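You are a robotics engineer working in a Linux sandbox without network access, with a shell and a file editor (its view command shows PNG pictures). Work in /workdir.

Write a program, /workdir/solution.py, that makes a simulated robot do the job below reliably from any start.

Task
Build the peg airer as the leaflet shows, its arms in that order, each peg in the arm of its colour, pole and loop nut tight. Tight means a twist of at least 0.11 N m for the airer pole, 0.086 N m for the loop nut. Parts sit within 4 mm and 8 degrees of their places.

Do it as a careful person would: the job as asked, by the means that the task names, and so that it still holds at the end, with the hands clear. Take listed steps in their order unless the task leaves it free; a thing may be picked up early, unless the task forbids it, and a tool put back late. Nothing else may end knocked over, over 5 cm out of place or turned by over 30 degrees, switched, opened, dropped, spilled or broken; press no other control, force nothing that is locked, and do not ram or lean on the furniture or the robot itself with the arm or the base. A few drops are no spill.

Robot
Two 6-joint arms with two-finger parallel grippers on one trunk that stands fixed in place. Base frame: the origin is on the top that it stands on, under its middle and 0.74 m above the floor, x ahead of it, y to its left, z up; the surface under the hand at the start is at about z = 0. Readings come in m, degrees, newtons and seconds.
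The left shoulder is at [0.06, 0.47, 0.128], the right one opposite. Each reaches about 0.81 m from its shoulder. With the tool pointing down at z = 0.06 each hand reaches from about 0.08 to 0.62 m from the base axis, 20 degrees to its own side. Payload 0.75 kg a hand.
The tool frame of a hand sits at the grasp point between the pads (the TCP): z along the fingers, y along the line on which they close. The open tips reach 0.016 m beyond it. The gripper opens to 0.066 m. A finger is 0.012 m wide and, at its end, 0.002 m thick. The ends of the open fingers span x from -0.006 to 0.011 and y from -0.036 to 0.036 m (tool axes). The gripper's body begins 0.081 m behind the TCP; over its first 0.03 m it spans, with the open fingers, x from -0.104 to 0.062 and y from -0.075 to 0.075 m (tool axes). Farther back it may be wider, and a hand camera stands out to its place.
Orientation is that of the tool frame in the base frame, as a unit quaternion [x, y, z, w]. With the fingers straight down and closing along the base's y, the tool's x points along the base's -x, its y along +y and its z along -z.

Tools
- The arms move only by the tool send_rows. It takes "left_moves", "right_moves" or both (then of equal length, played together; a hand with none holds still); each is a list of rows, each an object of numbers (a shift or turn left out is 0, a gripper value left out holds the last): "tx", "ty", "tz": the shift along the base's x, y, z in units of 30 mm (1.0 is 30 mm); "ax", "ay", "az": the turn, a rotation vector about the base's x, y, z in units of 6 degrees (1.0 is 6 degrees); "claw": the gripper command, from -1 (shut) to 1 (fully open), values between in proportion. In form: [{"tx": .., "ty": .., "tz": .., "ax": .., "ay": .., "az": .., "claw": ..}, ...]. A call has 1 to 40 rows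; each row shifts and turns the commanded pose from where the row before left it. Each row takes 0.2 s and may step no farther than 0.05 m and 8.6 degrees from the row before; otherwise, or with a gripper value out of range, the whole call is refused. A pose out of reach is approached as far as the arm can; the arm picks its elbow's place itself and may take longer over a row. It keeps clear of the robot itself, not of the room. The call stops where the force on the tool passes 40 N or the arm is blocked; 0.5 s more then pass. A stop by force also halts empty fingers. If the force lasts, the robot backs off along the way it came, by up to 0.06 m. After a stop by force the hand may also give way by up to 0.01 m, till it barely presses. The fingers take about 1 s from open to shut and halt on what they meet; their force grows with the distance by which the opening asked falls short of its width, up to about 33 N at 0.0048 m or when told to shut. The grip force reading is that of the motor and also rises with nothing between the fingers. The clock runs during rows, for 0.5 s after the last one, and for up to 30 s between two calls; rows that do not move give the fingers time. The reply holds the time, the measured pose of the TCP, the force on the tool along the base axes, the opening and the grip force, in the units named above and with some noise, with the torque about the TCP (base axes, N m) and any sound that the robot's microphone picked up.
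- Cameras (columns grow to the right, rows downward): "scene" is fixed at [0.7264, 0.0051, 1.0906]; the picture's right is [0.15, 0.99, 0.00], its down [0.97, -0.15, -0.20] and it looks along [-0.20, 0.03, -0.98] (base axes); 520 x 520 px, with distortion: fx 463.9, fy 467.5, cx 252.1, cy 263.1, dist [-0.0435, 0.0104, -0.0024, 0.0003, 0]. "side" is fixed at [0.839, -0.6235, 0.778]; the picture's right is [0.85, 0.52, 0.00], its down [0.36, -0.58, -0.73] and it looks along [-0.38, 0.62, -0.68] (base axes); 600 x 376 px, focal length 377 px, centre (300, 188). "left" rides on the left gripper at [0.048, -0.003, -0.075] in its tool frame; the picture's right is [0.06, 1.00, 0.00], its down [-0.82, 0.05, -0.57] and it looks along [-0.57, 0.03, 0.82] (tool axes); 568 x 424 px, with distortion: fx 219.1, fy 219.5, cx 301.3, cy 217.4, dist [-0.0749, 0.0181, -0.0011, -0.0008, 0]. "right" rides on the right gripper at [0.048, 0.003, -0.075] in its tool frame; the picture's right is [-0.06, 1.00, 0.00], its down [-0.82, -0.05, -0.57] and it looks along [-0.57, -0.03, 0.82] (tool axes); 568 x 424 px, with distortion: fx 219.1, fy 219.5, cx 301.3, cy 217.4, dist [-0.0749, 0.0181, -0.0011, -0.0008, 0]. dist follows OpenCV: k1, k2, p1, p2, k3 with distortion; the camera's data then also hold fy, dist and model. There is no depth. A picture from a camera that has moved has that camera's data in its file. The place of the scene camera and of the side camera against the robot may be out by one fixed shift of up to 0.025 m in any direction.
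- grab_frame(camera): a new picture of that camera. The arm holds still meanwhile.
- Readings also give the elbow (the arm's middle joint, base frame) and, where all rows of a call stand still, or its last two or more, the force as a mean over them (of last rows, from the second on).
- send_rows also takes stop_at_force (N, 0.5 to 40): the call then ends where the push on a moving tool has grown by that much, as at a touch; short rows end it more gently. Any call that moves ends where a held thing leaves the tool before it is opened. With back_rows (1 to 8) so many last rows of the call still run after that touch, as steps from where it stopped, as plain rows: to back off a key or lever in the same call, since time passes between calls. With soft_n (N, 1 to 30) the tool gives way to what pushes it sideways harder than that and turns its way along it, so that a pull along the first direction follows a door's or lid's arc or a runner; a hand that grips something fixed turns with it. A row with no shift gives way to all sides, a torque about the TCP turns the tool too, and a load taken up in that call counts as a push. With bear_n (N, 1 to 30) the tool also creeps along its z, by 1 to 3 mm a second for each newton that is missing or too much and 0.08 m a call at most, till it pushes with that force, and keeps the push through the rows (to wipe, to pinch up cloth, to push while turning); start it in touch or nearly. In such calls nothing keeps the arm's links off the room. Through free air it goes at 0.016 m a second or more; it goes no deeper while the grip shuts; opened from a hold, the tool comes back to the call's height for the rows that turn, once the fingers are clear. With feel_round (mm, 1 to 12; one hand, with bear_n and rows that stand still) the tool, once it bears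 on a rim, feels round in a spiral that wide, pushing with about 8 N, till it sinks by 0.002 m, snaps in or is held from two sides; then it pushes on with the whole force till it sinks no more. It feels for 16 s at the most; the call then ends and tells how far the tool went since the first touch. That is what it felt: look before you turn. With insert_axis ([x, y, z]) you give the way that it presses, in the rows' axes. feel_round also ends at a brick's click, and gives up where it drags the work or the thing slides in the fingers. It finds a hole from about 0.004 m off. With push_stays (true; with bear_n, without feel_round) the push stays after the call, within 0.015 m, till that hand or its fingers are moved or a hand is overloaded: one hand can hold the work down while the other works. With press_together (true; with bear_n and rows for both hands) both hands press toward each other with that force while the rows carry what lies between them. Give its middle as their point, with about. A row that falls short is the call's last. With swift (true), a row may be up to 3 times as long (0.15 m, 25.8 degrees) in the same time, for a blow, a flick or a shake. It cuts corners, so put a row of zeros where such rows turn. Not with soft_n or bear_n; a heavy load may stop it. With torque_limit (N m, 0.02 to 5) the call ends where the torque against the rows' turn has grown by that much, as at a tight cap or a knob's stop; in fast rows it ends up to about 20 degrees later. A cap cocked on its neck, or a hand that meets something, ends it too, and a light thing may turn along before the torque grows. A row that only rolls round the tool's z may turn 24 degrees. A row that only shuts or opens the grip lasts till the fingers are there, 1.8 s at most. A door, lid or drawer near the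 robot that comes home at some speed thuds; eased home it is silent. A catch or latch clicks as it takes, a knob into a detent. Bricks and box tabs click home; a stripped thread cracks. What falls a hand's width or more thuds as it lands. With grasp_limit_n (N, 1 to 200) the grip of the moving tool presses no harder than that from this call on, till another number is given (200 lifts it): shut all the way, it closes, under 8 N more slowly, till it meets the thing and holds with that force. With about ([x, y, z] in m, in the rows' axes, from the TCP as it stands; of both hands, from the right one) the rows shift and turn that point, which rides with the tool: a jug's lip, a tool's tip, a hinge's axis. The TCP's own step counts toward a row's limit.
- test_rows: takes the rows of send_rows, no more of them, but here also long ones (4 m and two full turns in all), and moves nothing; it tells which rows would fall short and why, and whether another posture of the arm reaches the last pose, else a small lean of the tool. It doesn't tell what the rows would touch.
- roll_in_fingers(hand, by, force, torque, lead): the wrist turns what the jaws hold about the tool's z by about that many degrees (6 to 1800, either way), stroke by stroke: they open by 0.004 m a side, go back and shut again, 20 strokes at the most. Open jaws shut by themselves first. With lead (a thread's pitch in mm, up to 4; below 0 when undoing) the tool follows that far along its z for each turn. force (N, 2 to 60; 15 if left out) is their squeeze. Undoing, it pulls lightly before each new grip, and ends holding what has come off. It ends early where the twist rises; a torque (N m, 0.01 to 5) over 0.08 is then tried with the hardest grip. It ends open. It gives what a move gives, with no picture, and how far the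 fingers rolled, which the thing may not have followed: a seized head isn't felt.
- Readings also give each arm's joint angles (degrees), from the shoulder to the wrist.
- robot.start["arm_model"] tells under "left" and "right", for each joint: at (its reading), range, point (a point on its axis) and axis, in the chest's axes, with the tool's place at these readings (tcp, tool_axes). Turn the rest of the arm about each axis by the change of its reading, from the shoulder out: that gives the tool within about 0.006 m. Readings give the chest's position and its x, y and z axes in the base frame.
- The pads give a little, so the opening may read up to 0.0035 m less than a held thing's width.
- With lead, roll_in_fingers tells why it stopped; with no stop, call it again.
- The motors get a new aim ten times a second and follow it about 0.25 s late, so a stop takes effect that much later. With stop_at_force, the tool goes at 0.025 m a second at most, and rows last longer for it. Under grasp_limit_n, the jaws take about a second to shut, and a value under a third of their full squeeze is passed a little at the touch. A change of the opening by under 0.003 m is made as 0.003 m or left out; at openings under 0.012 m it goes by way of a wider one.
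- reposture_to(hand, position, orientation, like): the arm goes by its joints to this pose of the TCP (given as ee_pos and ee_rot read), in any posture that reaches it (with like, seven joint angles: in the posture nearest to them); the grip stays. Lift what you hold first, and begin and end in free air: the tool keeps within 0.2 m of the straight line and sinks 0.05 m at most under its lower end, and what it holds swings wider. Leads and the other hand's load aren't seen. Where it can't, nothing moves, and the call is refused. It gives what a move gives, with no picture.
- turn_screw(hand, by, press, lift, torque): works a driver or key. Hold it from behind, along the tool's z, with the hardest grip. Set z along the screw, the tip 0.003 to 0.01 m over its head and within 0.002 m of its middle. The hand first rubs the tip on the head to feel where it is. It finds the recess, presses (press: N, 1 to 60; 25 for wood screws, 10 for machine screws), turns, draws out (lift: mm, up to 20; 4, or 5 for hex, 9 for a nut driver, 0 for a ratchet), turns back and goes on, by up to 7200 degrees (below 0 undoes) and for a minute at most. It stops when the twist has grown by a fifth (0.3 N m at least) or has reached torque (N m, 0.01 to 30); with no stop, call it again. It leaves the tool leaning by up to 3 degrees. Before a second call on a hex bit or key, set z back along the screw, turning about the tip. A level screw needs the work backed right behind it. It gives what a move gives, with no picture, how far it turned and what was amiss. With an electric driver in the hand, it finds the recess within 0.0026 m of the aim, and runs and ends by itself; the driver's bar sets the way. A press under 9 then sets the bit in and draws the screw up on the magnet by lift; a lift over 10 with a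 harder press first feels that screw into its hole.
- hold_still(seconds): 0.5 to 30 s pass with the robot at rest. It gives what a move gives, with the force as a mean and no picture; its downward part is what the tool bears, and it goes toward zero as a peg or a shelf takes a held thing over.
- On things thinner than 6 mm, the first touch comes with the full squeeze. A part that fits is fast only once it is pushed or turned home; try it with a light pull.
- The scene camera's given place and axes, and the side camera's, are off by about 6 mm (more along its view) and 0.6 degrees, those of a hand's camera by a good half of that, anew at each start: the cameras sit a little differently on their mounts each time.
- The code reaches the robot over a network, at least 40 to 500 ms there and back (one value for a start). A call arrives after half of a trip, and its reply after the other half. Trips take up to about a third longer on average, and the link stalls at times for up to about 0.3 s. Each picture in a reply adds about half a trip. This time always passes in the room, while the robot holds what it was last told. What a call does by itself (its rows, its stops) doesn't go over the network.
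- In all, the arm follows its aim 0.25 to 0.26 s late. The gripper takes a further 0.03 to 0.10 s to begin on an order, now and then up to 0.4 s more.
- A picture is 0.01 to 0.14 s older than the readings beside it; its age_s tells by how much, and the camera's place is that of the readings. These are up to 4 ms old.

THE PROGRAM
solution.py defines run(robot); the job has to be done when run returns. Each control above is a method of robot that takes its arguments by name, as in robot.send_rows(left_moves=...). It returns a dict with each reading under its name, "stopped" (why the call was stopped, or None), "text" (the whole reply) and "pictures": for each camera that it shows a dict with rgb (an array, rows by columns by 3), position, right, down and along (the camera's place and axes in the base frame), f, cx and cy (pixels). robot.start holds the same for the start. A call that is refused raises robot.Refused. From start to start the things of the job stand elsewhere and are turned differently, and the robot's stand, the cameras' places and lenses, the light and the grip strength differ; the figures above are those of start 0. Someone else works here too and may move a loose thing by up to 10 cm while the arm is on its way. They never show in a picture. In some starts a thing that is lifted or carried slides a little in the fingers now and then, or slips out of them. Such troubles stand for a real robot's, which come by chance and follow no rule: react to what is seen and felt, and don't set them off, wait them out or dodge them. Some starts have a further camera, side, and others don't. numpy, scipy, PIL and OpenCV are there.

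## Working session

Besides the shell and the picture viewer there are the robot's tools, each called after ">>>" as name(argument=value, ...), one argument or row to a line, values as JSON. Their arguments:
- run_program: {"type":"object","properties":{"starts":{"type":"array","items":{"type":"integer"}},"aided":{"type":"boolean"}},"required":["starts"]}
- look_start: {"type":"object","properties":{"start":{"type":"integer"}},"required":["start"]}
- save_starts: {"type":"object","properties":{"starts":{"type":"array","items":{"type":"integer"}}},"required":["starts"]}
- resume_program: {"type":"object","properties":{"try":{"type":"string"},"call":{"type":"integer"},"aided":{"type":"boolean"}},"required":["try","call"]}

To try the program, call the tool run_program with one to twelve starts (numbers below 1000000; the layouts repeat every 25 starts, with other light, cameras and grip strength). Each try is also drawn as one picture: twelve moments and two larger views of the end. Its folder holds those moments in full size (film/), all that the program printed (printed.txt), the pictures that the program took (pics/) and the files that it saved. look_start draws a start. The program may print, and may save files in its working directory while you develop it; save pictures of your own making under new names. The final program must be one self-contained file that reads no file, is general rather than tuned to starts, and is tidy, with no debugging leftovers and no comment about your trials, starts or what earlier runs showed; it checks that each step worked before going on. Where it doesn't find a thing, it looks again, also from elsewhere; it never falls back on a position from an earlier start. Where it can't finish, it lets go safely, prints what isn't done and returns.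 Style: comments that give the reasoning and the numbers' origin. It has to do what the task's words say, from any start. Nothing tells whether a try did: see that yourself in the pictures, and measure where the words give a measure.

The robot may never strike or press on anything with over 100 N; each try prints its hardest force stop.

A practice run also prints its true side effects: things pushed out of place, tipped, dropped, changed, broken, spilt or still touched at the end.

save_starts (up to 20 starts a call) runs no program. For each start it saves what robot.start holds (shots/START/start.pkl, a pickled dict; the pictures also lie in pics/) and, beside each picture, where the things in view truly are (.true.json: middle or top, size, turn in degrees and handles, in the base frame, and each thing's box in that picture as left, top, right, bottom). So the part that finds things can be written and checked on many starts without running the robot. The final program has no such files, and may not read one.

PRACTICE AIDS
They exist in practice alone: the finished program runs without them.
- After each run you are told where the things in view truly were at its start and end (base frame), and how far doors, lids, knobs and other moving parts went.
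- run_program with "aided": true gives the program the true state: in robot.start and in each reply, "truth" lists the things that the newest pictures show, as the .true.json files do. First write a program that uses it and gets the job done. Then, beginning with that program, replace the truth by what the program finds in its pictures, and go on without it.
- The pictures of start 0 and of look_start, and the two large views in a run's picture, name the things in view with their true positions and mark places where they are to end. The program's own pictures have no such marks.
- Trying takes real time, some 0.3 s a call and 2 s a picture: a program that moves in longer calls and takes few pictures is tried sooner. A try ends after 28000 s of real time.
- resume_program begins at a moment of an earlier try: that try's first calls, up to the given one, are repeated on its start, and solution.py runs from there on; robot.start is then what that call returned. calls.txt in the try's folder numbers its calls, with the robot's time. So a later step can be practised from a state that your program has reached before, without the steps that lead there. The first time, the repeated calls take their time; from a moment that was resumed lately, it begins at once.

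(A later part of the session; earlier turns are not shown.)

```bash
cd /workdir && cat src/f_plan.py
```

```text
# ---------------------------------------------------------------- planning

def skin(low, high):
    """Points at most 18 mm apart on the faces of a box that is given in mm."""
    P = np.array(list(itertools.product(*[np.linspace(a, b, (b - a) // 18 + 2) for a, b in zip(low, high)])))
    return P[((P == low) | (P == high)).any(1)] * MM


# The hand, for keeping clear of things: its two slides, the camera and the motor, after the robot's description.
HOUSING = np.concatenate([skin((-35, 24, -110), (30, 75, -62)), skin((-35, -75, -110), (30, -24, -62)),
                          skin((30, -25, -112), (62, 25, -72)), skin((-112, -28, -140), (30, 28, -81))])
# A finger: its four edges from the tip up, its outer flank between them, and its knuckle.
EDGES = np.linspace([(8, 0, 16), (8, 2.5, 16), (-1, 0, 16), (-1, 2.5, 16)],
                    [(20, 0, -37), (20, 22, -37), (-28, 0, -54), (-28, 22, -54)], 10) * MM
FINGER = np.concatenate([*EDGES, *np.linspace(EDGES[2:, 1], EDGES[2:, 3], 5)[1:-1], KNUCKLE])
# The middle of the pads in the tool's frame: the ends of the fingers lie 3 mm off its axis and 16 mm beyond the TCP.
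PAD = np.array([3, 0, 9]) * MM

# The ways to hold each part: where the pads go on it, its width there, the hand's turns and leans to choose from (see
# pointing), how far to rise to get clear, a cost for using it to set the part in (infinite: only for moving it about),
# and by how much the pads stay short of that point.
Grip = collections.namedtuple('Grip', 'pose width turns leans rise drawback short', defaults=[0, 0])
ALL_ROUND = range(0, 360, 12)
CROSSWISE = [*range(-144, -47, 8), *range(48, 145, 8)]
FALLEN_BAR = {(x, roll): Grip(frame(np.array([x, 0, 25]) * MM, rx(roll)), width * MM, (0, 180), range(-48, 49, 8),
                              0.05, np.inf, 2 * MM)
              for x in (28, 48, 100) for roll, width in ((90, 14), (-90, 14), (180, 12))}
GRIPS = {
    # The foot is wider than the jaws, so it is dragged by its stud.
    'foot': [Grip(frame(Z * 30.7 * MM), 8 * MM, (*range(66, 115, 12), *range(246, 295, 12)), range(-32, 33, 8), 0.05)],
    'pole': [Grip(frame(Z * 79 * MM), 22 * MM, ALL_ROUND, range(-120, 121, 10), 0.095)],
    'hub': [Grip(frame(Z * 33 * MM), 22 * MM, ALL_ROUND, range(-40, 41, 5), 0.05)],
    # A bar is held near its tongue, which a slip then moves least; one that has fallen over, from its side or back.
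    'arm': [Grip(frame(np.array([13, 0, 25]) * MM), 12 * MM, (0, 180), range(-42, 43, 4), 0.04),
            Grip(frame(np.array([44, 0, 25]) * MM), 12 * MM, (0, 180), range(-42, 43, 4), 0.04, 4),
            *FALLEN_BAR.values()],
    'disc': [Grip(frame(Z * 10 * MM), 52 * MM, ALL_ROUND, range(-40, 41, 5), 0.05)],
    # The fingers pass on either side of the nut's loop, or come from the side when it lies flat.
    'nut': [Grip(frame(Z * 11 * MM), 26 * MM, (0, 180), range(-120, 121, 5), 0.07),
            Grip(frame(Z * 11 * MM), 26 * MM, (-30, -15, 15, 30, 150, 165, 195, 210), range(-40, 41, 5), 0.07, 3),
            Grip(frame(Z * 7 * MM), 26 * MM, (90, 270), CROSSWISE, 0.07)],
    # A peg goes by its head; one that lies awkwardly, by its clip (9 by 16 mm) or with the fingertips.
    'peg': [Grip(frame(Z * 70 * MM), 26 * MM, ALL_ROUND, range(-144, 145, 8), 0.08),
            Grip(frame(Z * 75 * MM), 26 * MM, ALL_ROUND, range(-48, 49, 8), 0.08, 1),
            Grip(frame(Z * 38 * MM), 12 * MM, ALL_ROUND, CROSSWISE, 0.05, np.inf),
            Grip(frame(Z * 70 * MM), 26 * MM, ALL_ROUND, CROSSWISE, 0.04, np.inf, 5 * MM)],
}
# A fallen bar is righted between the hands. One lifts it near the tongue, leaning away from the ring, and the other
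# takes it from underneath near the ring, which leaves its top free. Each grip comes with a cost by turn and lean.
LIFTS = [(FALLEN_BAR[x, roll], np.where(np.outer([1, -1], FALLEN_BAR[x, roll].leans) >= least, x / 20, np.inf))
         for x, roll, least in ((28, 90, 0), (28, -90, 0), (28, 180, 24), (48, 90, 8), (48, -90, 8), (48, 180, 32))]
RELAYS = [(FALLEN_BAR[100, 180], 0)]
# The poses in which a part can be let go on the table, to take it another way.
STOPS = {'pole': [frame(), frame(Z * 11 * MM, ry(90))], 'hub': [frame()], 'disc': [frame()],
         'nut': [frame(), frame(Z * 14 * MM, rx(100))], 'peg': [frame(Z * 7 * MM, ry(85)), frame()],
         'arm': [frame(Z * MM, ry(7.5)), frame(Z * 32 * MM, rx(180)),
                 *[frame(Z * 6 * MM, ry(-4) @ rx(roll)) for roll in (90, -90)]]}
HEAD, HEAD_WIDTH = 76 * MM * Z, 26 * MM     # the top of a peg
# The turn after which a part fits again; round parts are tried every 12 degrees.
PERIOD = {'foot': 360, 'pole': 12, 'hub': 72, 'arm': 360, 'disc': 12, 'nut': 12, 'peg': 12}
# The hand's lean at which its camera sees both the part and the place it goes to, and the leeway on that.
LIKED_LEAN = {'pole': (0, 10), 'hub': (5, 25), 'arm': (-18, 20), 'disc': (5, 25), 'nut': (0, 20), 'peg': (25, 45)}


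def grasp(grip, turn, lean):
    """The tool's frame in the frame of the part."""
    return grip.pose @ frame(R=pointing(turn, lean)) @ frame(-PAD - grip.short * Z)


class Way(collections.namedtuple('Way', 'cost turn lean spare slanted grip')):
    """A way to take a part: indices into the grip's turns and leans, the gap beside each finger, and whether the hand
    comes along its fingers rather than from above.
    """

    def tool(self, body):
        return body.T @ grasp(self.grip, self.grip.turns[self.turn], self.grip.leans[self.lean])

    def retreat(self, body):
        return self.grip.rise * (-self.tool(body)[:3, 2] if self.slanted else Z)


def cheapest(ways, then):
    """The least cost, with its way, of taking a part and then doing what costs then[turn, lean]."""
    return min([(way.cost + then[way.turn, way.lean], way) for way in ways], default=(np.inf, None))


def approach(arm, T, retreat, lenient=False):
    """Postures along a straight retreat from the tool frame T, or None where the arm cannot follow it."""
    path = []
    for share in (0, 0.2, 0.55, 1):
        q = arm.joints(shifted(T, retreat * share), 0.604 if lenient else 0.598)
        if q is None or (path and max(abs(q - path[-1])) > 30):
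            return None
        # Leave room for corrections: off the joints' ends, a folded elbow and a straight wrist.
        if q[2] > 141 or not 15 - 5 * lenient < q[4] < 118 + 3 * lenient or max(abs(q[[3, 5]])) > 160 + 8 * lenient:
            return None
        path.append(q)
    return path


def spheres(arm, path, width):
    """The centres of spheres that cover the arm in each posture of the path, and their radii."""
    hand = np.concatenate(fingers(FINGER, min(width, OPEN)) + [HOUSING])
    P = []
    for q in path:
        T, (_, (shoulder, _, elbow, wrist, _, _), axes) = arm.tool(q), arm.chain(q)
        crook, wide = shoulder + rz(q[0]) @ ry(q[1]) @ (UPPER_ARM * Z), 18 * MM * axes[2]
        bends = [shoulder, crook + wide, elbow + wide, elbow - wide, crook - wide, shoulder,
                 elbow, wrist, apply(T, -0.14 * Z)]
        links = np.delete(np.linspace(bends[:-1], bends[1:], 8), [2, 5], 1).reshape(-1, 3)
        P.append(np.r_[apply(T, hand), links])
    return np.array(P), np.repeat([0, 5 * MM, 40 * MM], [2 * len(FINGER), len(HOUSING), len(links)])


class Limb:
    """An arm as an obstacle for the other one."""

    def __init__(self, arm, path, spare=0.02):
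        P, radius = spheres(arm, path, OPEN)
        self.T, self.points, self.radius = frame(), P.reshape(-1, 3), np.tile(radius, len(P)) + spare
        self.tree = KDTree(self.points)

    def distance(self, P):
        distance, nearest = self.tree.query(P)
        return distance - self.radius[nearest]


class Scene:
    """What is on the table, and how to move among it. Lenient plans accept closer shaves, as a last resort."""

    def __init__(self):
        self.things = []
        self.shunned = []       # tool frames at which something went wrong; a new try keeps off them
        self.rack = None        # the parts tray, with its rack for five pegs
        self.table = None       # the area that is surely table top: the hull of all that stands on it
        self.canopy = None      # the room that the airer needs

    def gaps(self, P, radius, skip=None):
        """The least gap of each set of spheres to the table and to each thing, up to 40 mm."""
        gaps = [(P[..., 2] - radius).min(-1)]
        for thing in self.things:
            if thing is not skip:
                corners, margin = apply(thing.T, thing.points), 0.04 + radius[:, None]
                near = np.all((P > corners.min(0) - margin) & (P < corners.max(0) + margin), -1)
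                distance = np.ones(near.shape)
                distance[near] = thing.distance(P[near])
                gaps.append((distance - radius).min(-1))
        return np.minimum(np.stack(gaps, -1), 0.04)

    def arm_gaps(self, arm, path, width):
        return self.gaps(*spheres(arm, path, width), arm.load)

    def body_gaps(self, body, poses):
        return self.gaps(np.array([apply(T, body.points) for T in poses]), np.zeros(len(body.points)), body)

    def route(self, arm, goal):
        """A path by the joints to the goal, which lifts the shoulder on the way as far as it takes to pass clear."""
        t = np.linspace(0, 1, 41)[:, None]
        best = 0, None
        for lift, fold in itertools.product((0, 4, 8, 13, 20, 30, 40), (0, 0.8)):
            path = arm.q + (goal - arm.q) * (t - 0.9 * np.sin(2 * np.pi * t) / (2 * np.pi))
            path += np.sin(np.pi * t) * [0, -lift, np.clip(135 - path[20, 2], 0, fold * lift), 0, 0, 0]
            gaps = self.arm_gaps(arm, path, arm.width)
            if arm.load:
                gaps = np.minimum(gaps, self.body_gaps(arm.load, [arm.tool(q) @ arm.held for q in path]))
            # Ask for 25 mm of air, but near either end only for what the hand has there.
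            needed = np.clip(np.minimum(gaps[0] + 0.08 * t, gaps[-1] + 0.08 * (1 - t)), MM, 0.025)
            room = np.min(1 + (gaps - needed)[2:-2] / np.maximum(needed[2:-2], 5 * MM))
            best = max(best, (room, path), key=first)
            if room > 0.85:
                break
        if best[1] is None:
            note('  route', arm.q, goal, gaps.min(0) / MM, gaps.argmin(0))
            raise Trouble(f'the {arm.name} arm has no clear way')
        return best[1]

    def costs(self, arm, tools, retreats, width, lenient=False):
        """How awkward each tool frame is to come to and leave; infinite where it cannot be done."""
        tips = np.concatenate(fingers(FINGER[:4], width))
        paths = [approach(arm, T, retreat, lenient) if T[2, 2] < 0.1 and apply(T, tips)[:, 2].min() > -MM else None
                 for T, retreat in zip(tools, retreats)]
        reached = [k for k, path in enumerate(paths) if path]
        costs = np.full(len(paths), np.inf)
        if reached:
            q = np.array([paths[k] for k in reached])
            # At the end of its retreat the hand opens wide, to look.
            gaps = np.min([self.arm_gaps(arm, q[:, k], OPEN if k == 3 else width) for k in range(4)], 0)
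            # Rolls near their ends, a stretched elbow and a straight wrist make the hand less exact.
            strain = (q[..., 3] / 200) ** 2 + (q[..., 5] / 250) ** 4
            strain += ((np.maximum([52, 40] - q[..., [2, 4]], 0) / [15, 30]) ** 2).sum(-1)
            crowding = 3 * np.exp(-gaps / (6 * MM)).sum(1)
            costs[reached] = np.where(gaps.min(1) > (-4 * MM if lenient else MM), strain.max(1) + crowding, np.inf)
            for k, T in itertools.product(reached, self.shunned):
                distance, angle = apart(tools[k], T)
                costs[k] += 3 * (distance < 0.1) * max(1 - angle / 25, 0)
        return costs

    @contextlib.contextmanager
    def imagining(self, absent=(), present=()):
        """The scene without some of its things and with some others."""
        real = self.things
        self.things = [thing for thing in real if thing not in absent] + list(present)
        try:
            yield
        finally:
            self.things = real

    def grasps(self, arm, grip, pose, spare, slanted=False, lenient=False):
        """The cost of each grasp, by turn and lean, on a body in that pose."""
        tools = [pose @ grasp(grip, turn, lean) for turn in grip.turns for lean in grip.leans]
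        retreats = [grip.rise * (-T[:3, 2] if slanted else Z) for T in tools]
        costs = self.costs(arm, tools, retreats, grip.width + 2 * spare, lenient)
        # Nothing but the body may come between the fingertips as they shut.
        shut, reached = np.concatenate(fingers(FINGER[:12], grip.width + 4 * MM)), np.flatnonzero(costs < np.inf)
        if len(reached):
            gaps = self.gaps(np.array([apply(tools[k], shut) for k in reached]), np.zeros(len(shut)))
            costs[reached[gaps.min(1) < -MM]] = np.inf
        return costs.reshape(-1, len(grip.leans))

    def lifts(self, body, retreat):
        """Whether the body comes free along the retreat; what it stands or hangs in only lets it go straight up."""
        gaps = self.body_gaps(body, [shifted(body.T, retreat * share) for share in np.linspace(0, 1, 26)])
        return np.all((gaps[0] < -2 * MM) & (body.T[2, 2] > 0.98 and norm(retreat[:2]) == 0) | (gaps[5:] > -MM))

    def picks(self, arm, body, grip, lenient=False):
        """Each way to take the body up from where it is."""
        ways = []
        for spare, slanted in [(8 * MM, False), (4 * MM, False), (5 * MM, True)]:
            if not ways if slanted else self.lifts(body, grip.rise * Z):
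                costs = self.grasps(arm, grip, body.T, spare, slanted, lenient) + (spare < 8 * MM)
                for i, j in np.argwhere(costs < np.inf):
                    way = Way(costs[i, j], i, j, spare, slanted, grip)
                    if not slanted or self.lifts(body, way.retreat(body)):
                        ways.append(way)
        return ways

    def puts(self, arm, body, grip, pose, rise):
        """The cost, by the grasp's turn and lean, of letting go in that pose or in one that looks alike."""
        period = PERIOD[body.kind]
        turns = grip.turns if period == 360 else ALL_ROUND
        with self.imagining([body]):
            costs = self.grasps(arm, grip._replace(turns=turns, rise=rise), shifted(pose, 6 * MM * Z), 4 * MM)
        return np.array([costs[abs(wrap(np.array(turns) - turn, period)) <= 6].min(0) for turn in grip.turns])

    def holes(self):
        """The poses of pegs that hang in the rack."""
        return [self.rack.T @ frame(hole.middle + 9.5 * MM * Z) for hole in SHAPES['holes'][0]]

    def free_holes(self, peg):
        """Those in which the peg would touch nothing but the rack, the farthest from the airer first."""
        holes = [T for T in self.holes() if np.sum(self.body_gaps(peg, [T]) < 4 * MM) == 1]
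        return sorted(holes, key=lambda T: -apart(T, self.canopy.T)[0])

    def free_places(self, body, arms, rest):
        """Poses in which the body can rest on the table or a tray, the roomiest places first."""
        def distance(P):
            return np.min([thing.distance(P) for thing in self.things if thing is not body], 0)

        corners = apply(rest, body.points)
        rest = shifted(rest, -(corners.min(0) + corners.max(0)) / 2 * [1, 1, 0])
        radius = min(np.ptp(corners, axis=0)[:2].max() / 2 + 0.012, 0.05)
        patch = np.concatenate([circle(24) * r for r in np.linspace(0, radius, 6)])
        P = np.array(list(itertools.product(np.arange(0.28, 0.7, 0.02), np.arange(-0.6, 0.6, 0.02), (0, 4 * MM))))
        # A place has level ground under it, nothing on it, and is well outside the airer.
        on_table = self.table.find_simplex((P[:, None] + patch)[..., :2]).min(1) >= 0
        borne = (P[:, 2] == 0) | (distance(P[:, None] + patch - MM * Z).max(1) < 0)
        empty = distance(P[:, None] + np.r_[patch + MM * Z, patch + 0.015 * Z]).min(1) > 0
        P = P[on_table & borne & empty & (norm(P - self.canopy.T[:3, 3]) > 0.22)]
        headroom = distance(P[:, None] + np.outer(np.arange(0.09, 0.3, 0.04), Z)).min(1)
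        P, worth = P[headroom > 0.03], headroom[headroom > 0.03]
        # A hand can lean most freely about 0.45 m from its shoulder.
        for arm in arms:
            worth -= 2 * (norm((P - arm.shoulder)[:, :2]) - 0.45) ** 2
        for _ in range(8):
            if len(P):
                best = P[worth.argmax()]
                poses = [frame(best, rz(turn)) @ rest for turn in range(0, 360, 30)]
                shadows = [apply(T, body.points) * [1, 1, 0] + (best[2] + 2 * MM) * Z for T in poses]
                yield [T for T, S in zip(poses, shadows)
                       if distance(S).min() > MM and self.table.find_simplex(S[:, :2]).min() >= 0]
                P, worth = P[norm(P - best) > 0.06], worth[norm(P - best) > 0.06]

    def mounts(self, arm, body, goal, rise):
        """For each grip that will do for setting the body in, the cost by the grasp's turn and lean."""
        def poor_view(leans):
            liked, within = LIKED_LEAN[body.kind]
            # At a lean of about -33 degrees the camera looks straight down a peg, whose head then hides the ring.
            return ((leans - liked) / within) ** 2 + 6 * (body.kind == 'peg') * (abs(leans + 33) < 20)

        return [(grip, self.puts(arm, body, grip, goal, rise) + poor_view(np.array(grip.leans)) + grip.drawback)
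                for grip in GRIPS[body.kind] if grip.drawback < np.inf]

    def wanted(self, arm, body, goal, rise):
        """The grips, with their costs, that a loose part has to be taken by."""
        return LIFTS if body.kind == 'arm' and body.T[2, 2] < 0.8 else self.mounts(arm, body, goal, rise)

    def plan(self, arms, body, goal, rise, lenient=False):
        """How to take the body so that the first arm can set it in at goal: (arm, way, where to put it down first)."""
        mounts = self.wanted(arms[0], body, goal, rise)
        cost, way = min((cheapest(self.picks(arms[0], body, grip, lenient), then) for grip, then in mounts), key=first)
        if cost < np.inf:
            note('  direct', body, cost, way.grip.leans[way.lean], way[3:5], way.grip.drawback, lenient)
            return arms[0], way, None
        return self.detour(arms, body, mounts, rise, lenient)

    def retake(self, arm, body, mounts):
        """The least cost of taking an imagined body for one of the mounts."""
        with self.imagining(present=[body]):
            return min(np.min(self.grasps(arm, grip, body.T, 8 * MM) + then) for grip, then in mounts)

    def detour(self, arms, body, mounts, rise, lenient=False):
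        """How to move the body to where the first arm can take it for one of the mounts: (arm, way, pose), or None.

        Pegs go into the rack if they can. The search ends at a good enough cost, and grows less choosy as it goes on.
        """
        # A peg that stands on its tip topples at a touch, so it is given a wide berth.
        standing = [peg for peg in self.things if peg.kind == 'peg' and peg.T[2, 3] < 3 * MM and peg.T[2, 2] > 0.9]
        berths = [Body('berth', None, peg.T) for peg in standing if peg is not body and not lenient]
        rests = STOPS[body.kind][:1 if body.kind == 'peg' else None]
        if body.kind == 'arm':
            # Close over the table the hand has no room to roll a bar onto another face.
            rests = [max(rests, key=lambda rest: rest[2, :3] @ body.T[2, :3])]
        for arm, grip in itertools.product(arms, GRIPS[body.kind]):
            ways = self.picks(arm, body, grip, lenient)
            if not ways:
                continue
            best, enough = (np.inf, None, None), 10
            with self.imagining([body], [self.canopy, *berths]):
                holes = self.free_holes(body) if grip is GRIPS['peg'][0] else []
                places = [self.free_places(body, {arm, arms[0]}, rest) for rest in rests]
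                for stops in itertools.chain([holes], *places):
                    for stop in stops:
                        cost, way = cheapest(ways, self.mounts(arm, body, stop, rise)[0][1] if stops is holes else
                                             self.puts(arm, body, grip, stop, 0.04))
                        if cost < best[0]:
                            cost += self.retake(arms[0], Body(body.kind, body.colour, stop), mounts)
                            best = min(best, (cost, way, stop), key=first)
                    if best[0] < enough:
                        break
                    enough += 0.5
            if best[0] < np.inf:
                note('  via', body, best[2][:3, 3] / MM, best[2][2, 2], best[0], grip.leans[best[1].lean], grip.width, grip.short, lenient)
                return arm, *best[1:]

    def meeting(self, giver, mounts):
        """The giver's tool frame and the other hand's way, for passing a load over so that it suits one of the mounts.

        The hands meet midway between the arms, a bar's length above the pole.
        """
        body, best = giver.load, (np.inf, None, None)
        for turn, pitch, roll in itertools.product(range(0, 360, 30), range(-75, 76, 30), range(0, 360, 30)):
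            pose = frame([0.42, 0, 0.32], rz(turn) @ ry(pitch) @ rx(roll)) @ frame(-body.points.mean(0))
            T = pose @ inv(giver.held)
            retreat = -giver.grip.rise * T[:3, 2]
            cost = self.costs(giver, [T], [retreat], OPEN)[0]
            if cost < best[0]:
                offered = Body(body.kind, body.colour, pose), Limb(giver, approach(giver, T, retreat), 0.012)
                with self.imagining([body], offered):
                    for grip, then in mounts:
                        costs = cost + self.grasps(giver.other, grip, pose, 10 * MM, True) + then
                        way = Way(costs.min(), *np.unravel_index(costs.argmin(), costs.shape), 10 * MM, True, grip)
                        best = min(best, (way.cost, T, way), key=first)
        if best[0] == np.inf:
            raise Trouble(f'the {body} cannot be handed over')
        note('  meet', giver.name, best[0], giver.joints(best[1]), best[2].grip.leans[best[2].lean], best[2].grip.pose[0, 3] / MM)
        return best[1:]

    def drag(self, arms, foot, gap):
        """How to slide the foot over the gap, or as much of it as one grasp allows: (arm, way, where it gets to)."""
        grip, here = GRIPS['foot'][0], foot.T[:3, 3] * [1, 1, 0]
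        legs = [share * rz(slant) @ gap for share in (1, 0.6, 0.3) for slant in (0, -25, 25, -50, 50)]
        for leg in sorted(legs, key=lambda leg: norm(gap - leg)):
            # With the foot's x along the way, the grip's turns put a finger behind the stud, to push it.
            foot.T = frame(here, rz(bearing(leg)))
            goal = shifted(foot.T, leg)
            if norm(gap - leg) < MM or self.body_gaps(foot, [goal])[0, 1:].min() > 0:
                options = [(*cheapest(self.picks(arm, foot, grip), self.puts(arm, foot, grip, goal, grip.rise)), arm)
                           for arm in arms]
                cost, way, arm = min(options, key=first)
                if cost < np.inf:
                    note('  plan', arm.name, cost, grip.leans[way.lean], grip.turns[way.turn], leg / MM)
                    return arm, way, goal[:3, 3]
        raise Trouble('the foot cannot be reached')

    def presses(self, arms, pegs, homes):
        """The cost, and each arm's tool frame and retreat, for holding two pegs by their heads at the same time."""
        total, chosen, limbs = 0, [], []
        ways = np.array(list(itertools.product(range(0, 360, 15), range(5, 66, 10))))
        for arm, peg, home in zip(arms, pegs, homes):
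            tools = [frame(apply(home, HEAD), pointing(*way)) @ frame(-PAD) for way in ways]
            retreats = [0.055 * unit(Z - 2 * T[:3, 2]) for T in tools]
            with self.imagining([peg], limbs):
                costs = self.costs(arm, tools, retreats, 38 * MM) + ((ways[:, 1] - 25) / 25) ** 2
            if costs.min() == np.inf:
                return np.inf, None
            total += costs.min()
            chosen.append((tools[costs.argmin()], retreats[costs.argmin()]))
            limbs.append(Limb(arm, approach(arm, *chosen[-1])))
        return total, chosen

    def work_spot(self, arms, leaflet, trays):
        """Where to build: the left hand must reach straight down onto the nut, which it can within 0.53 m of its
        shoulder.

        The spot is as near to the right arm as that allows, with the foot off the trays and the pegs' tips off the
        leaflet.
        """
        P = np.array(list(itertools.product(np.arange(0.3, 0.55, 3 * MM), np.arange(-0.1, 0.25, 3 * MM), [0])))
        rim = P[:, None] + circle(48) * 0.068 + 3 * MM * Z
        tips = P[:, None] + circle(48) * 0.155 + 0.083 * Z
        P = P[np.min([apply(inv(leaflet.T), tips)[..., 2]] + [tray.distance(rim) for tray in trays], (0, 2)) > 4 * MM]
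        left, right = [norm((P - arm.shoulder)[:, :2]) for arm in arms]
        return P[np.argmin(right + 5 * np.maximum(left - 0.53, 0))]
```

```bash
cd /workdir && sed -n 1,480p src/g_job.py
```

```text
# ---------------------------------------------------------------- the job

# Postures of the left arm (the right one mirrors them) that keep the hand high above all things and show its half of
# the table and the leaflet. Every joint takes very different angles, so that its error can be told from the others'.
SURVEY = np.array([[0, -25, 110, 0, 85, 0], [-5, 15, 72, -25, 100, -60], [-12, 18, 58, 0, 100, -130],
                   [-10, 25, 55, 35, 110, 35], [-30, 25, 55, 15, 110, 85], [-45, 15, 68, -15, 75, 40],
                   [-45, 15, 65, 15, 70, 130], [-45, 10, 55, -5, 95, 140], [-28, 12, 70, 10, 70, 150],
                   [-8, 10, 75, 0, 85, 160], [-30, 5, 78, -10, 102, 110], [-20, -35, 125, 25, 72, 70.]])
PARK = SURVEY[0]
TABLE = (0.15, -0.65), (0.8, 0.65)      # corners of the area that the hands reach

# Heights of each part over its final place: where it clears the airer, first meets it, and comes to rest on it.
# They follow from the shapes; pole and nut rest on the start of their threads, and a peg on its push fit.
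Seat = collections.namedtuple('Seat', 'clear rim floor')
SEATS = {kind: Seat(*np.array(heights) * MM) for kind, heights in {
    'pole': (12, 12, 3.5), 'hub': (62, 62, 0), 'arm': (18, 18, 1), 'disc': (24, 24, 1),
    'nut': (12, 12, 6), 'peg': (64.5, 14.5, 11)}.items()}
HOVER = 12 * MM                         # more than a travelling arm ends off its aim
POCKET, RING = 22.5 * MM, 127.5 * MM    # from the pole to a bar's tongue, and from there to its ring


def mirrored(arm, postures):
    """Postures of the left arm, as they are for that arm."""
    return postures * [-arm.sign, 1, 1, -arm.sign, 1, -arm.sign]


def upright(T):
    return frame(T[:3, 3], rz(bearing(T[:3, 0])))


def tight(torques):
    """Whether a run of wrist torques (N m) shows a tight thread.

    The task asks for 0.11 at most. The joints' friction adds about 0.05 to a reading and noise as much again, so it
    takes two readings near 0.26, or six over 0.19 where the fingers slip round first.
    """
    return np.mean(torques[-2:]) > 0.26 or min(torques[-6:]) > 0.19


class Job:
    """The build. The right hand fits the bars, from the tray on its side, and the left hand all else."""

    def __init__(self, robot):
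        self.robot, self.scene = robot, Scene()
        self.left, self.right = self.arms = [Arm(robot, name, robot.start) for name in ('left', 'right')]
        self.left.other, self.right.other = self.right, self.left
        self.trays = [Body('parts tray', 'grey'), Body('arm tray', 'grey')]
        self.scene.rack = self.trays[0]
        self.foot, self.disc = Body('foot', 'slate'), Body('disc', 'slate')
        self.hub, self.pole, self.nut = [Body(kind, 'white') for kind in ('hub', 'pole', 'nut')]
        self.bars, self.pegs = [[Body(kind, colour) for colour in COLOURS] for kind in ('arm', 'peg')]
        self.mates = dict(zip(self.bars + self.pegs, self.pegs + self.bars))
        # Each part's final pose in the foot's frame; those of the bars and pegs come with the leaflet.
        self.places = {body: frame(Z * height * MM) for body, height in
                       ((self.foot, 0), (self.pole, 20), (self.hub, 110), (self.disc, 148), (self.nut, 160))}
        self.leaflet = None
        self.built = [self.foot]
        self.loose = set()                      # set in, but not yet screwed down or pressed home
        self.askew = {}                         # bars out of line, and how far anticlockwise their rings are
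        self.turned = collections.Counter()     # degrees that the pole and the nut have been screwed
        self.tries = collections.Counter()      # how often a peg has been pressed, or a bar straightened
        self.bound_for = frame()                # where a hand last travelled to
        self.mishaps = 0

    # ------------------------------------------------------------ moving and looking

    def move(self, arm, q, alone=True):
        """Brings the arm to that posture, clear of everything; unless they work together, the other arm parks first."""
        other = arm.other
        if q is None:
            raise Trouble(f'the {arm.name} arm does not reach')
        if alone and max(abs(other.q - PARK)[:3]) > 25:
            self.move(other, PARK, False)
        self.bound_for = arm.tool(q)
        with self.scene.imagining(present=[Limb(other, [other.q])]):
            arm.travel(self.scene.route(arm, q))

    def look(self, arm):
        """A view from the arm's camera; empty fingers open first, to hide less."""
        if not arm.load and arm.width < OPEN - 3 * MM:
            arm.jaws(OPEN)
        return View(arm, self.robot.grab_frame(camera=arm.name)['pictures'][arm.name])

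    def survey(self):
        """Calibrates the arms, reads the leaflet and finds every thing."""
        # The first pictures are taken at rest, so they give each camera's place on its tool.
        for arm in self.arms:
            View(arm, self.robot.start['pictures'][arm.name])
        for arm in self.arms[::-1]:
            arm.anchor()
            arm.travel([arm.q, PARK])
        views = []
        # If the leaflet isn't made out, the round is repeated a little to either side.
        for elsewhere in (0, 1, -1):
            for arm in self.arms[::-1]:
                for q in mirrored(arm, SURVEY + elsewhere * np.array([4, 0, 0, 0, 0, 12])):
                    arm.travel([arm.q, q])
                    views.append(self.look(arm))
            self.leaflet, order = read_leaflet(calibrate(self.arms, views), views)
            if order:
                break
        else:
            raise Trouble('the leaflet cannot be read')
        for parts, out, height in ((self.bars, POCKET, 116 * MM), (self.pegs, POCKET + RING, 83.5 * MM)):
            parts.sort(key=lambda part: order.index(part.colour))
            self.places.update({part: frame(R=rz(72 * k)) @ frame([out, 0, height]) for k, part in enumerate(parts)})
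        things = self.scene.things = [self.leaflet]
        left, right = [[view for view in views if view.arm is arm] for arm in self.arms]
        # Each thing is first looked for on the side where it is laid out, the larger ones before the smaller.
        for bodies, pictures, low, high in (([self.foot], views, (0.25, -0.25), (0.7, 0.25)),
                                            ([self.trays[1], *self.bars], right, (0.25, -0.65), (0.78, 0)),
                                            ([self.trays[0], self.hub, self.pole, self.nut, self.disc, *self.pegs],
                                             left, (0.22, 0), (0.78, 0.62))):
            for body in bodies:
                if not find(body, pictures, things, low, high):
                    self.search(body)
                self.hang(body)
                things.append(body)
        # The pole stands on a pin of its tray, on which nothing may be set down later.
        pin = apply(inv(self.trays[0].T), self.pole.T[:3, 3]) / MM
        self.trays[0].solids.append(Block(pin - [5, 5, 4], pin + [5, 5, 12]))

    def search(self, body):
        """Looks for a thing that is not where it was, from the nearer arm's survey postures first."""
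        note('SEARCH', body)
        last = np.array([0.45, 0, 0]) if body.T is None else body.T[:3, 3]
        views = []
        for arm in sorted(self.arms, key=lambda arm: norm(arm.shoulder - last)):
            # The best view of the last known place has it 0.2 m ahead, and above the fingers in the picture.
            for q in sorted(mirrored(arm, SURVEY),
                            key=lambda q: norm(apply(inv(arm.camera(q)), last * [1, 1, 0]) - [0, -0.08, 0.2])):
                try:
                    self.move(arm, q)
                except Trouble:
                    continue
                views.append(self.look(arm))
                if len(views) % 4:
                    continue
                in_place = body in self.built[1:] and self.still_there(body, views, (3, 3, 3, 2, 2, 4), 0.33)
                if in_place or find(body, views, self.scene.things, *TABLE):
                    spy('found', body)
                    body.strayed = False
                    self.review(views, body)
                    return views
        raise Trouble(f'the {body} is nowhere to be seen')

    def review(self, views, found):
        """Where one loose thing has moved, others may have, too: these are found anew as far as the views show them."""
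        loads = [arm.load for arm in self.arms]
        for body in self.scene.things:
            loose = body not in (self.leaflet, found, *loads, *self.built)
            if loose and sum(self.in_sight([body], [view]) for view in views) > 1:
                if not self.refit([body], views, (3, 3, 0.5, 0.3, 0.3, 2), enough=0.4):
                    body.strayed = not find(body, views, self.scene.things, *TABLE)
                    note('  REVIEW', body, body.strayed); spy('', body)
            if body not in loads:
                self.hang(body)

    def hang(self, body):
        """A peg that is upright over a hole of the rack hangs in it, which gives its height."""
        for hole in self.scene.holes() if body.kind == 'peg' else ():
            if apart(body.T, hole)[0] < 0.014 and body.T[2, 2] > 0.98:
                body.T = frame([*body.T[:2, 3], hole[2, 3]])

    def refit(self, bodies, views, spread, pivot=None, moves=(), enough=0.33):
        """Corrects the pose of bodies that move as one, and returns the support; 0 if the views do not show them.

        Unless the fit from the present pose is plainly right, each of the moves is tried as a start, too, and has to
        beat it by a margin. Chance alone gives a support of about 0.2.
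        """
        before, fits = [body.T for body in bodies], []
        for move in (np.eye(4), *moves):
            for body, T in zip(bodies, before):
                body.T = move @ T
            support, count = fit(bodies, views, spread, self.scene.things, pivot, (14, 8, 5, 3, 2))
            margin = 0.13 * fits[0][2] if fits else 0
            fits.append(((support - 0.2) * count - margin, support, count, [body.T for body in bodies]))
            if fits[0][1] > 0.8:
                break
        _, support, _, poses = max(fits, key=first)
        note_fit(bodies, support, fits, pivot, poses, before)
        for body, T in zip(bodies, poses if support > enough else before):
            body.T = T
        spy('', bodies[-1])
        return support if support > enough else 0

    def place(self, body, base):
        """The final place of a part, going by the pose of another part."""
        return upright(base.T @ inv(self.places[base]) @ self.places[body])

    def stand_airer(self, T):
        """Puts all built parts in their places on a foot at T."""
        for body in self.built:
            body.T = shifted(T @ self.places[body], Z * (SEATS[body.kind].floor if body in self.loose else 0))

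    def in_sight(self, bodies, views):
        return sum(len(body.outline(view, self.scene.things)[0]) for body in bodies for view in views) > 25

    def see_airer(self, views):
        """Measures where the airer stands and how it is turned; tells whether the views show it."""
        bars, turns = [bar for bar in self.bars if bar in self.built], np.arange(-180, 180, 2)
        # The hub may have spun by any amount, so the bars' colours vote on its turn before the outline is fitted.
        poses = np.array([self.foot.T @ frame(R=rz(turn)) for turn in turns])
        votes, spine = np.ones(len(turns)), np.linspace([20, 0, 28], [110, 0, 28], 10) * MM
        for bar, view in itertools.product(bars, views):
            uv = view.project([apply(T @ self.places[bar], spine) for T in poses])
            votes += np.sum(likeness(bar.colour, view.colours(uv)) * view.shows(uv), 1)
        best = np.argmax(votes * (1 - abs(turns) / 360))
        if bars: note('  votes', turns[best], votes[best], votes[90])
        self.stand_airer(self.foot.T)
        core = [body for body in self.built if body.kind in ('foot', 'pole', 'hub')]
        # A bare hub looks the same every 72 degrees, so a few starts cover all its turns.
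        moves = swings(self.foot.T, rz, (-24, -12, 12, 24, 36) if self.hub in core and not bars else [turns[best]])
        seen = self.refit(core + bars, views, (3, 3, 0, 0, 0, 4 * (self.hub in core)), None, moves)
        self.stand_airer(self.foot.T)
        return seen

    def see_bar(self, bar, views):
        """Measures where a bar's ring is; its peg goes along."""
        peg, before = self.mates[bar], bar.T
        seen = self.refit([bar], views, (2, 3, 1.5, 0.5, 0.5, 2), bar.T @ frame(RING * X),
                          swings(bar.T, rz, (-6, -3, 3, 6)))
        if peg in self.built:
            peg.T = bar.T @ inv(before) @ peg.T
        return seen

    def see_rack(self, views):
        """Measures where the rack is: roughly with its tray, then exactly by its holes, which are darker than it."""
        rack = self.scene.rack
        holes = Body('holes', 'light', rack.T)
        for bodies in [holes, rack], [holes]:
            seen = self.refit(bodies, views, (3, 3, 0.2, 0.1, 0.1, 2), self.scene.holes()[2], enough=0.38)
        rack.T = holes.T
        spy('', rack)
        if not seen and self.in_sight([holes], views):
            rack.strayed = True
            raise Trouble('the rack is not where it was')

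    def see_base(self, base, views, place):
        """Measures the thing that a load is to be set in on, about that place."""
        if base is self.scene.rack:
            return self.see_rack(views)
        seen = (self.see_bar(base, views) if base.kind == 'arm' else
                self.refit([base], views, (1.5, 1.5, 0.2, 0.1, 0.1, 3), frame(place)))
        if not seen and self.in_sight([base], views[-1:]) and not self.see_airer(views):
            self.foot.strayed = True
            raise Trouble('the airer is not where it was')

    def see_peg(self, peg, views):
        """Measures how high and how tilted a peg stands in its ring."""
        bar = self.mates[peg]
        if not self.see_bar(bar, views):
            return False
        peg.T = self.place(peg, bar)
        ring = peg.T @ frame(55 * MM * Z)
        # It may be part of the way home, rest on its push fit, or lean to any side with its clip caught on the ring.
        caught = [ring @ frame(R=rz(side) @ ry(17)) @ frame([3 * MM, 0, 23 * MM]) @ inv(ring)
                  for side in range(0, 360, 45)]
        return self.refit([peg], views, (0.4, 0.4, 3, 4, 4, 0), ring, [frame(Z * up * MM) for up in (5, 11)] + caught)

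    def still_there(self, body, views, spread, enough):
        """Whether the views show a built part about where it was."""
        turns = (-3, 3) if body.colour in COLOURS else (-60, -30, 30, 60, 90) if body is self.nut else ()
        if body.kind == 'peg' and len(views) > 1:
            enough = 0.47   # an empty ring alone matches about 0.4 of a peg's outline
        return self.refit([body], views, spread, None, swings(self.foot.T, rz, turns), enough)

    def inspect(self, views):
        """Checks that the airer is as it should be, as far as the views show it: above all its newest part."""
        if not self.see_airer(views) and self.in_sight([self.foot], views):
            self.foot.strayed = True
            raise Trouble('the airer is not where it was')
        for body in [body for body in self.built[:-1] if body.colour in COLOURS] + self.built[-1:]:
            place = body.T
            if self.in_sight([body], views) and not self.still_there(body, views, (1.5, 1.5, 3, 2, 2, 4), 0.25):
                self.search(body)
            if apart(body.T, place)[0] > (0.025 if body.kind == 'peg' else 0.015):
                self.built.remove(body)
                raise Trouble(f'the {body} is not in its place')
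            body.T = place

    def find_airer(self):
        """Looks for the airer anew. Its round foot shows no turn, so the last known one is the best guess."""
        turn = self.foot.T[:3, :3]
        views = self.search(self.foot)
        self.foot.T = frame(self.foot.T[:3, 3], turn)
        self.inspect(views)

    def hover(self, arm, T, body, alone=True):
        """Brings the tool to T, over a part of the airer, and measures that part from there."""
        self.move(arm, arm.joints(T), alone)
        before, views = body.T, [self.look(arm)]
        self.see_airer(views)
        seen = (self.see_peg(body, views) if body.kind == 'peg' else
                self.refit([body], views, (2, 2, 0.5, 0.3, 0.3, 8), body.T @ GRIPS[body.kind][0].pose))
        if not seen or apart(body.T, before)[0] > 0.025:
            self.foot.strayed = True
            raise Trouble(f'the {body} is not where it was')

    # ------------------------------------------------------------ taking and placing

    def take(self, arm, body, way):
        """Measures the body from close by and takes hold of it. False if it was not where it was thought to be."""
        planned, retreat = way.tool(body), way.retreat(body)
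        self.move(arm, arm.joints(shifted(planned, retreat)))
        views, body.glimpses = body.glimpses + [self.look(arm)], []
        # One view gives no depth, so the body is taken to be at its known height.
        tilt = 0.3 if body.T[2, 2] > 0.99 else 3
        if not self.in_sight([body], views[-1:]):
            arm.line(shifted(planned, 0.03 * unit(retreat)))
            views.append(self.look(arm))
        # A poor fit leads to a search; once that has borne the place out, less is asked of the next one.
        enough = 0.6 if body.colour == 'white' else 0.5 if body.kind == 'arm' else 0.4
        enough = max(enough - 0.08 * len(self.scene.shunned), 0.38)
        spread = 4, 4, 0.5 if len(views) == 1 else 2, tilt, tilt, 5
        if not self.refit([body], views, spread, frame((body.T @ way.grip.pose)[:3, 3]), enough=enough):
            self.scene.shunned.append(planned)
            self.search(body)
            return False
        distance, angle = apart(way.tool(body), planned)
        # The fingers may have only 4 mm to spare, so a larger correction needs a new plan.
        if distance > 4 * MM or angle > 8:
            body.glimpses = views[-1:]
            return False
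        self.close_on(arm, body, way)
        return True

    def close_on(self, arm, body, way):
        """Moves the open fingers straight onto the body, and shuts them."""
        T, grip = way.tool(body), way.grip
        arm.jaws(grip.width + 2 * way.spare)
        arm.retreat = way.retreat(body)
        arm.line(shifted(T, unit(arm.retreat) * MM))
        arm.settle(PAD, apply(T, PAD))
        off = apply(inv(arm.tool()) @ T, PAD) - PAD
        arm.pinch(body, grip.width)
        arm.load, arm.grip, arm.chances, arm.source = body, grip, 0, apply(arm.tool(), PAD)
        # Shutting centres the body between the fingers, but not along the pads.
        arm.gripped = arm.held = frame(off * [1, 0, 1]) @ inv(T) @ body.T

    def hand_over(self, giver, mounts):
        """Passes a load to the other hand, which takes it in a way that suits one of the mounts."""
        taker, body = giver.other, giver.load
        giver.chances -= 1
        T, way = self.scene.meeting(giver, mounts)
        self.move(giver, giver.joints(T))
        self.see_load(giver)
        self.move(taker, taker.joints(shifted(way.tool(body), way.retreat(body))), False)
        self.refit([body], [self.look(taker)], (3, 3, 3, 1.5, 1.5, 1.5), body.T @ way.grip.pose)
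        self.close_on(taker, body, way)
        taker.chances, taker.retreat = 2, None
        giver.load, giver.retreat = None, -giver.grip.rise * T[:3, 2]
        giver.jaws(OPEN)
        self.withdraw(giver)

    def withdraw(self, arm):
        """Takes the hand back to free air; a rise starts with the shoulder alone, or its lag would drag the hand
        sideways.
        """
        retreat, arm.retreat = arm.retreat, None
        T = shifted(arm.tool(), retreat)
        if retreat[2] > 0.4 * norm(retreat):
            arm.sink(-6 * MM)
        arm.line(arm.raised(T, 0) if arm.joints(T, 0.6) is None else T)

    def let_go(self, arm):
        """Opens just enough to miss the neighbours (or the nut's loop, which is 36 mm wide), and withdraws."""
        body, arm.load = arm.load, None
        body.T = arm.tool() @ arm.held
        arm.jaws(48 * MM if body is self.nut else arm.grip.width + 8 * MM)
        self.withdraw(arm)

    def see_load(self, arm, steady=False):
        """Measures how the load sits in the fingers, where it may have slid down or swung about the pads.

        It is steady if it has been neither carried nor touched since the last look.
        """
        view, body = self.look(arm), arm.load
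        tool = arm.tool(view.q)
        body.T, pads = tool @ arm.gripped, tool @ frame(PAD)
        spread = 2, 0.7, 2, 1, 2 if steady else 4, 1
        # A peg's head is so thin that, held crosswise, it may sit askew between the pads.
        skews = swings(pads, rz, (-8, 8)) if body.kind == 'peg' and abs(arm.gripped[2, 2]) < 0.9 else ()
        support = self.refit([body], [view], spread, pads, skews, 0.3)
        if support < 0.8 and not steady and self.in_sight([body], [view]):
            # Both run nearly along the line of sight and are easily imagined. So a wide swing has to fit clearly
            # better, and a long slide is only tried where the load is not seen at all.
            slides = [] if support else [frame((tool[:3, 1] * tool[2, 1] - Z) * d * MM) for d in (5, 10, 15)]
            moves = slides + swings(pads, ry, (-48, -36, -24, -12, 12, 24, 36, 48))
            self.refit([body], [view], spread, pads, moves, max(support + 0.13, 0.5))
        arm.held = inv(tool) @ body.T
        distance, angle = apart(arm.gripped @ arm.grip.pose, arm.held @ arm.grip.pose)
        if distance > 4 * MM or angle > 7:
            arm.gripped = arm.held
        if angle > 18:
            raise Trouble(f'the {body} has swung in the fingers')
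        return view

    def carry(self, arm, goal, rise):
        """Brings the load to that height over the handiest of the goal's look-alike turns, and returns that one."""
        body = arm.load
        goals = [goal @ frame(R=rz(turn)) for turn in range(0, 360, PERIOD[body.kind])]
        tools = [shifted(T, 6 * MM * Z) @ inv(arm.held) for T in goals]
        costs = self.scene.costs(arm, tools, [rise * Z] * len(goals), arm.grip.width + 8 * MM, lenient=True)
        if costs.min() == np.inf:
            raise Trouble(f'the {body} cannot be placed as it is held')
        self.move(arm, arm.joints(shifted(tools[costs.argmin()], rise * Z)))
        return goals[costs.argmin()]

    def put_down(self, arm, pose):
        """Hangs the load in the rack or, by feel, lays it on the table."""
        if arm.load.kind == 'peg' and pose[2, 2] > 0.9 and pose[2, 3] > 8 * MM:
            return self.hang_up(arm, pose)
        pose = self.carry(arm, pose, 0.03)
        self.see_load(arm)
        arm.retreat = 0.04 * Z
        arm.line(shifted(pose, 3 * MM * Z) @ inv(arm.held))
        place = apply(pose @ inv(arm.held), PAD)
        arm.seat(PAD, place, rim=1, floor=place[2], press=4 * MM, widest=-1)     # no rim to find, so no circling
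        self.let_go(arm)

    def set_back(self, arm):
        """Lowers a load that the fingers caught again higher up onto what broke its fall, and lets it go."""
        here, place = apply(arm.tool(), PAD), arm.source
        if norm((here - place)[:2]) > 0.02:
            place = np.r_[here[:2], place[2]]
        arm.grip, arm.chances, arm.load.strayed = arm.grip._replace(width=arm.width), 0, True
        arm.retreat = arm.grip.rise * Z
        arm.seat(PAD, place, place[2], place[2], 5 * MM, 3.5 * MM)
        self.let_go(arm)

    def unload(self, arm):
        """Sets the load down on the first free place that suits the way it is held."""
        scene, body = self.scene, arm.load
        holes = scene.free_holes(body) if body.kind == 'peg' and arm.chances > -2 else []
        places = [poses for rest in STOPS[body.kind] for poses in scene.free_places(body, [arm], rest)]
        for pose in itertools.chain(holes, *places):
            if scene.costs(arm, [shifted(pose, 6 * MM * Z) @ inv(arm.held)], [0.08 * Z], arm.width + 0.01)[0] < np.inf:
                return self.put_down(arm, pose)
        arm.chances = 1
        raise Trouble(f'there is no safe place for the {body}')

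    def shift(self, body):
        """Moves a loose part away, to where it can be taken for its place: a peg, for even the farthest ring."""
        spot, rise = self.scene.canopy.T[:3, 3], SEATS[body.kind].clear + HOVER
        arms, turn = (self.arms[::-1], 270) if body.kind == 'arm' else (self.arms, bearing(spot - self.left.shoulder))
        goal = frame(spot, rz(turn)) @ next(T for part, T in self.places.items() if part.kind == body.kind)
        for _ in range(3):
            if body.strayed:
                self.search(body)
            mounts = self.scene.wanted(arms[0], body, goal, rise)
            plan = self.scene.detour(arms, body, mounts, rise) or self.scene.detour(arms, body, mounts, rise, True)
            if not plan:
                break
            taker, way, stop = plan
            if self.take(taker, body, way):
                self.withdraw(taker)
                return self.put_down(taker, stop)
        raise Trouble(f'the {body} cannot be moved out of the way')

    def fetch(self, arm, body, goal):
        """Gets the body into that arm's fingers in a way that suits the goal."""
        arms, rise = sorted(self.arms, key=lambda other: other is not arm), SEATS[body.kind].clear + HOVER
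        for _ in range(8):
            if body.strayed:
                self.search(body)
            plan = self.scene.plan(arms, body, goal, rise)
            if not plan and any(then.min() < np.inf for _, then in self.scene.mounts(arm, body, goal, rise)):
                # It may be hemmed in. Pegs topple at a touch, so they are moved away rather than shaved past.
                gaps = {part: body.distance(apply(part.T, part.points)).min()
                        for part in self.places if part not in (body, *self.built)}
                near = sorted((part for part in gaps if gaps[part] < 0.03),
                              key=lambda part: (part.kind != 'peg', gaps[part]))
                if not near or near[0].kind != 'peg':
                    plan = self.scene.plan(arms, body, goal, rise, lenient=True)
                if not plan and near:
                    self.shift(near[0])
                    continue
```

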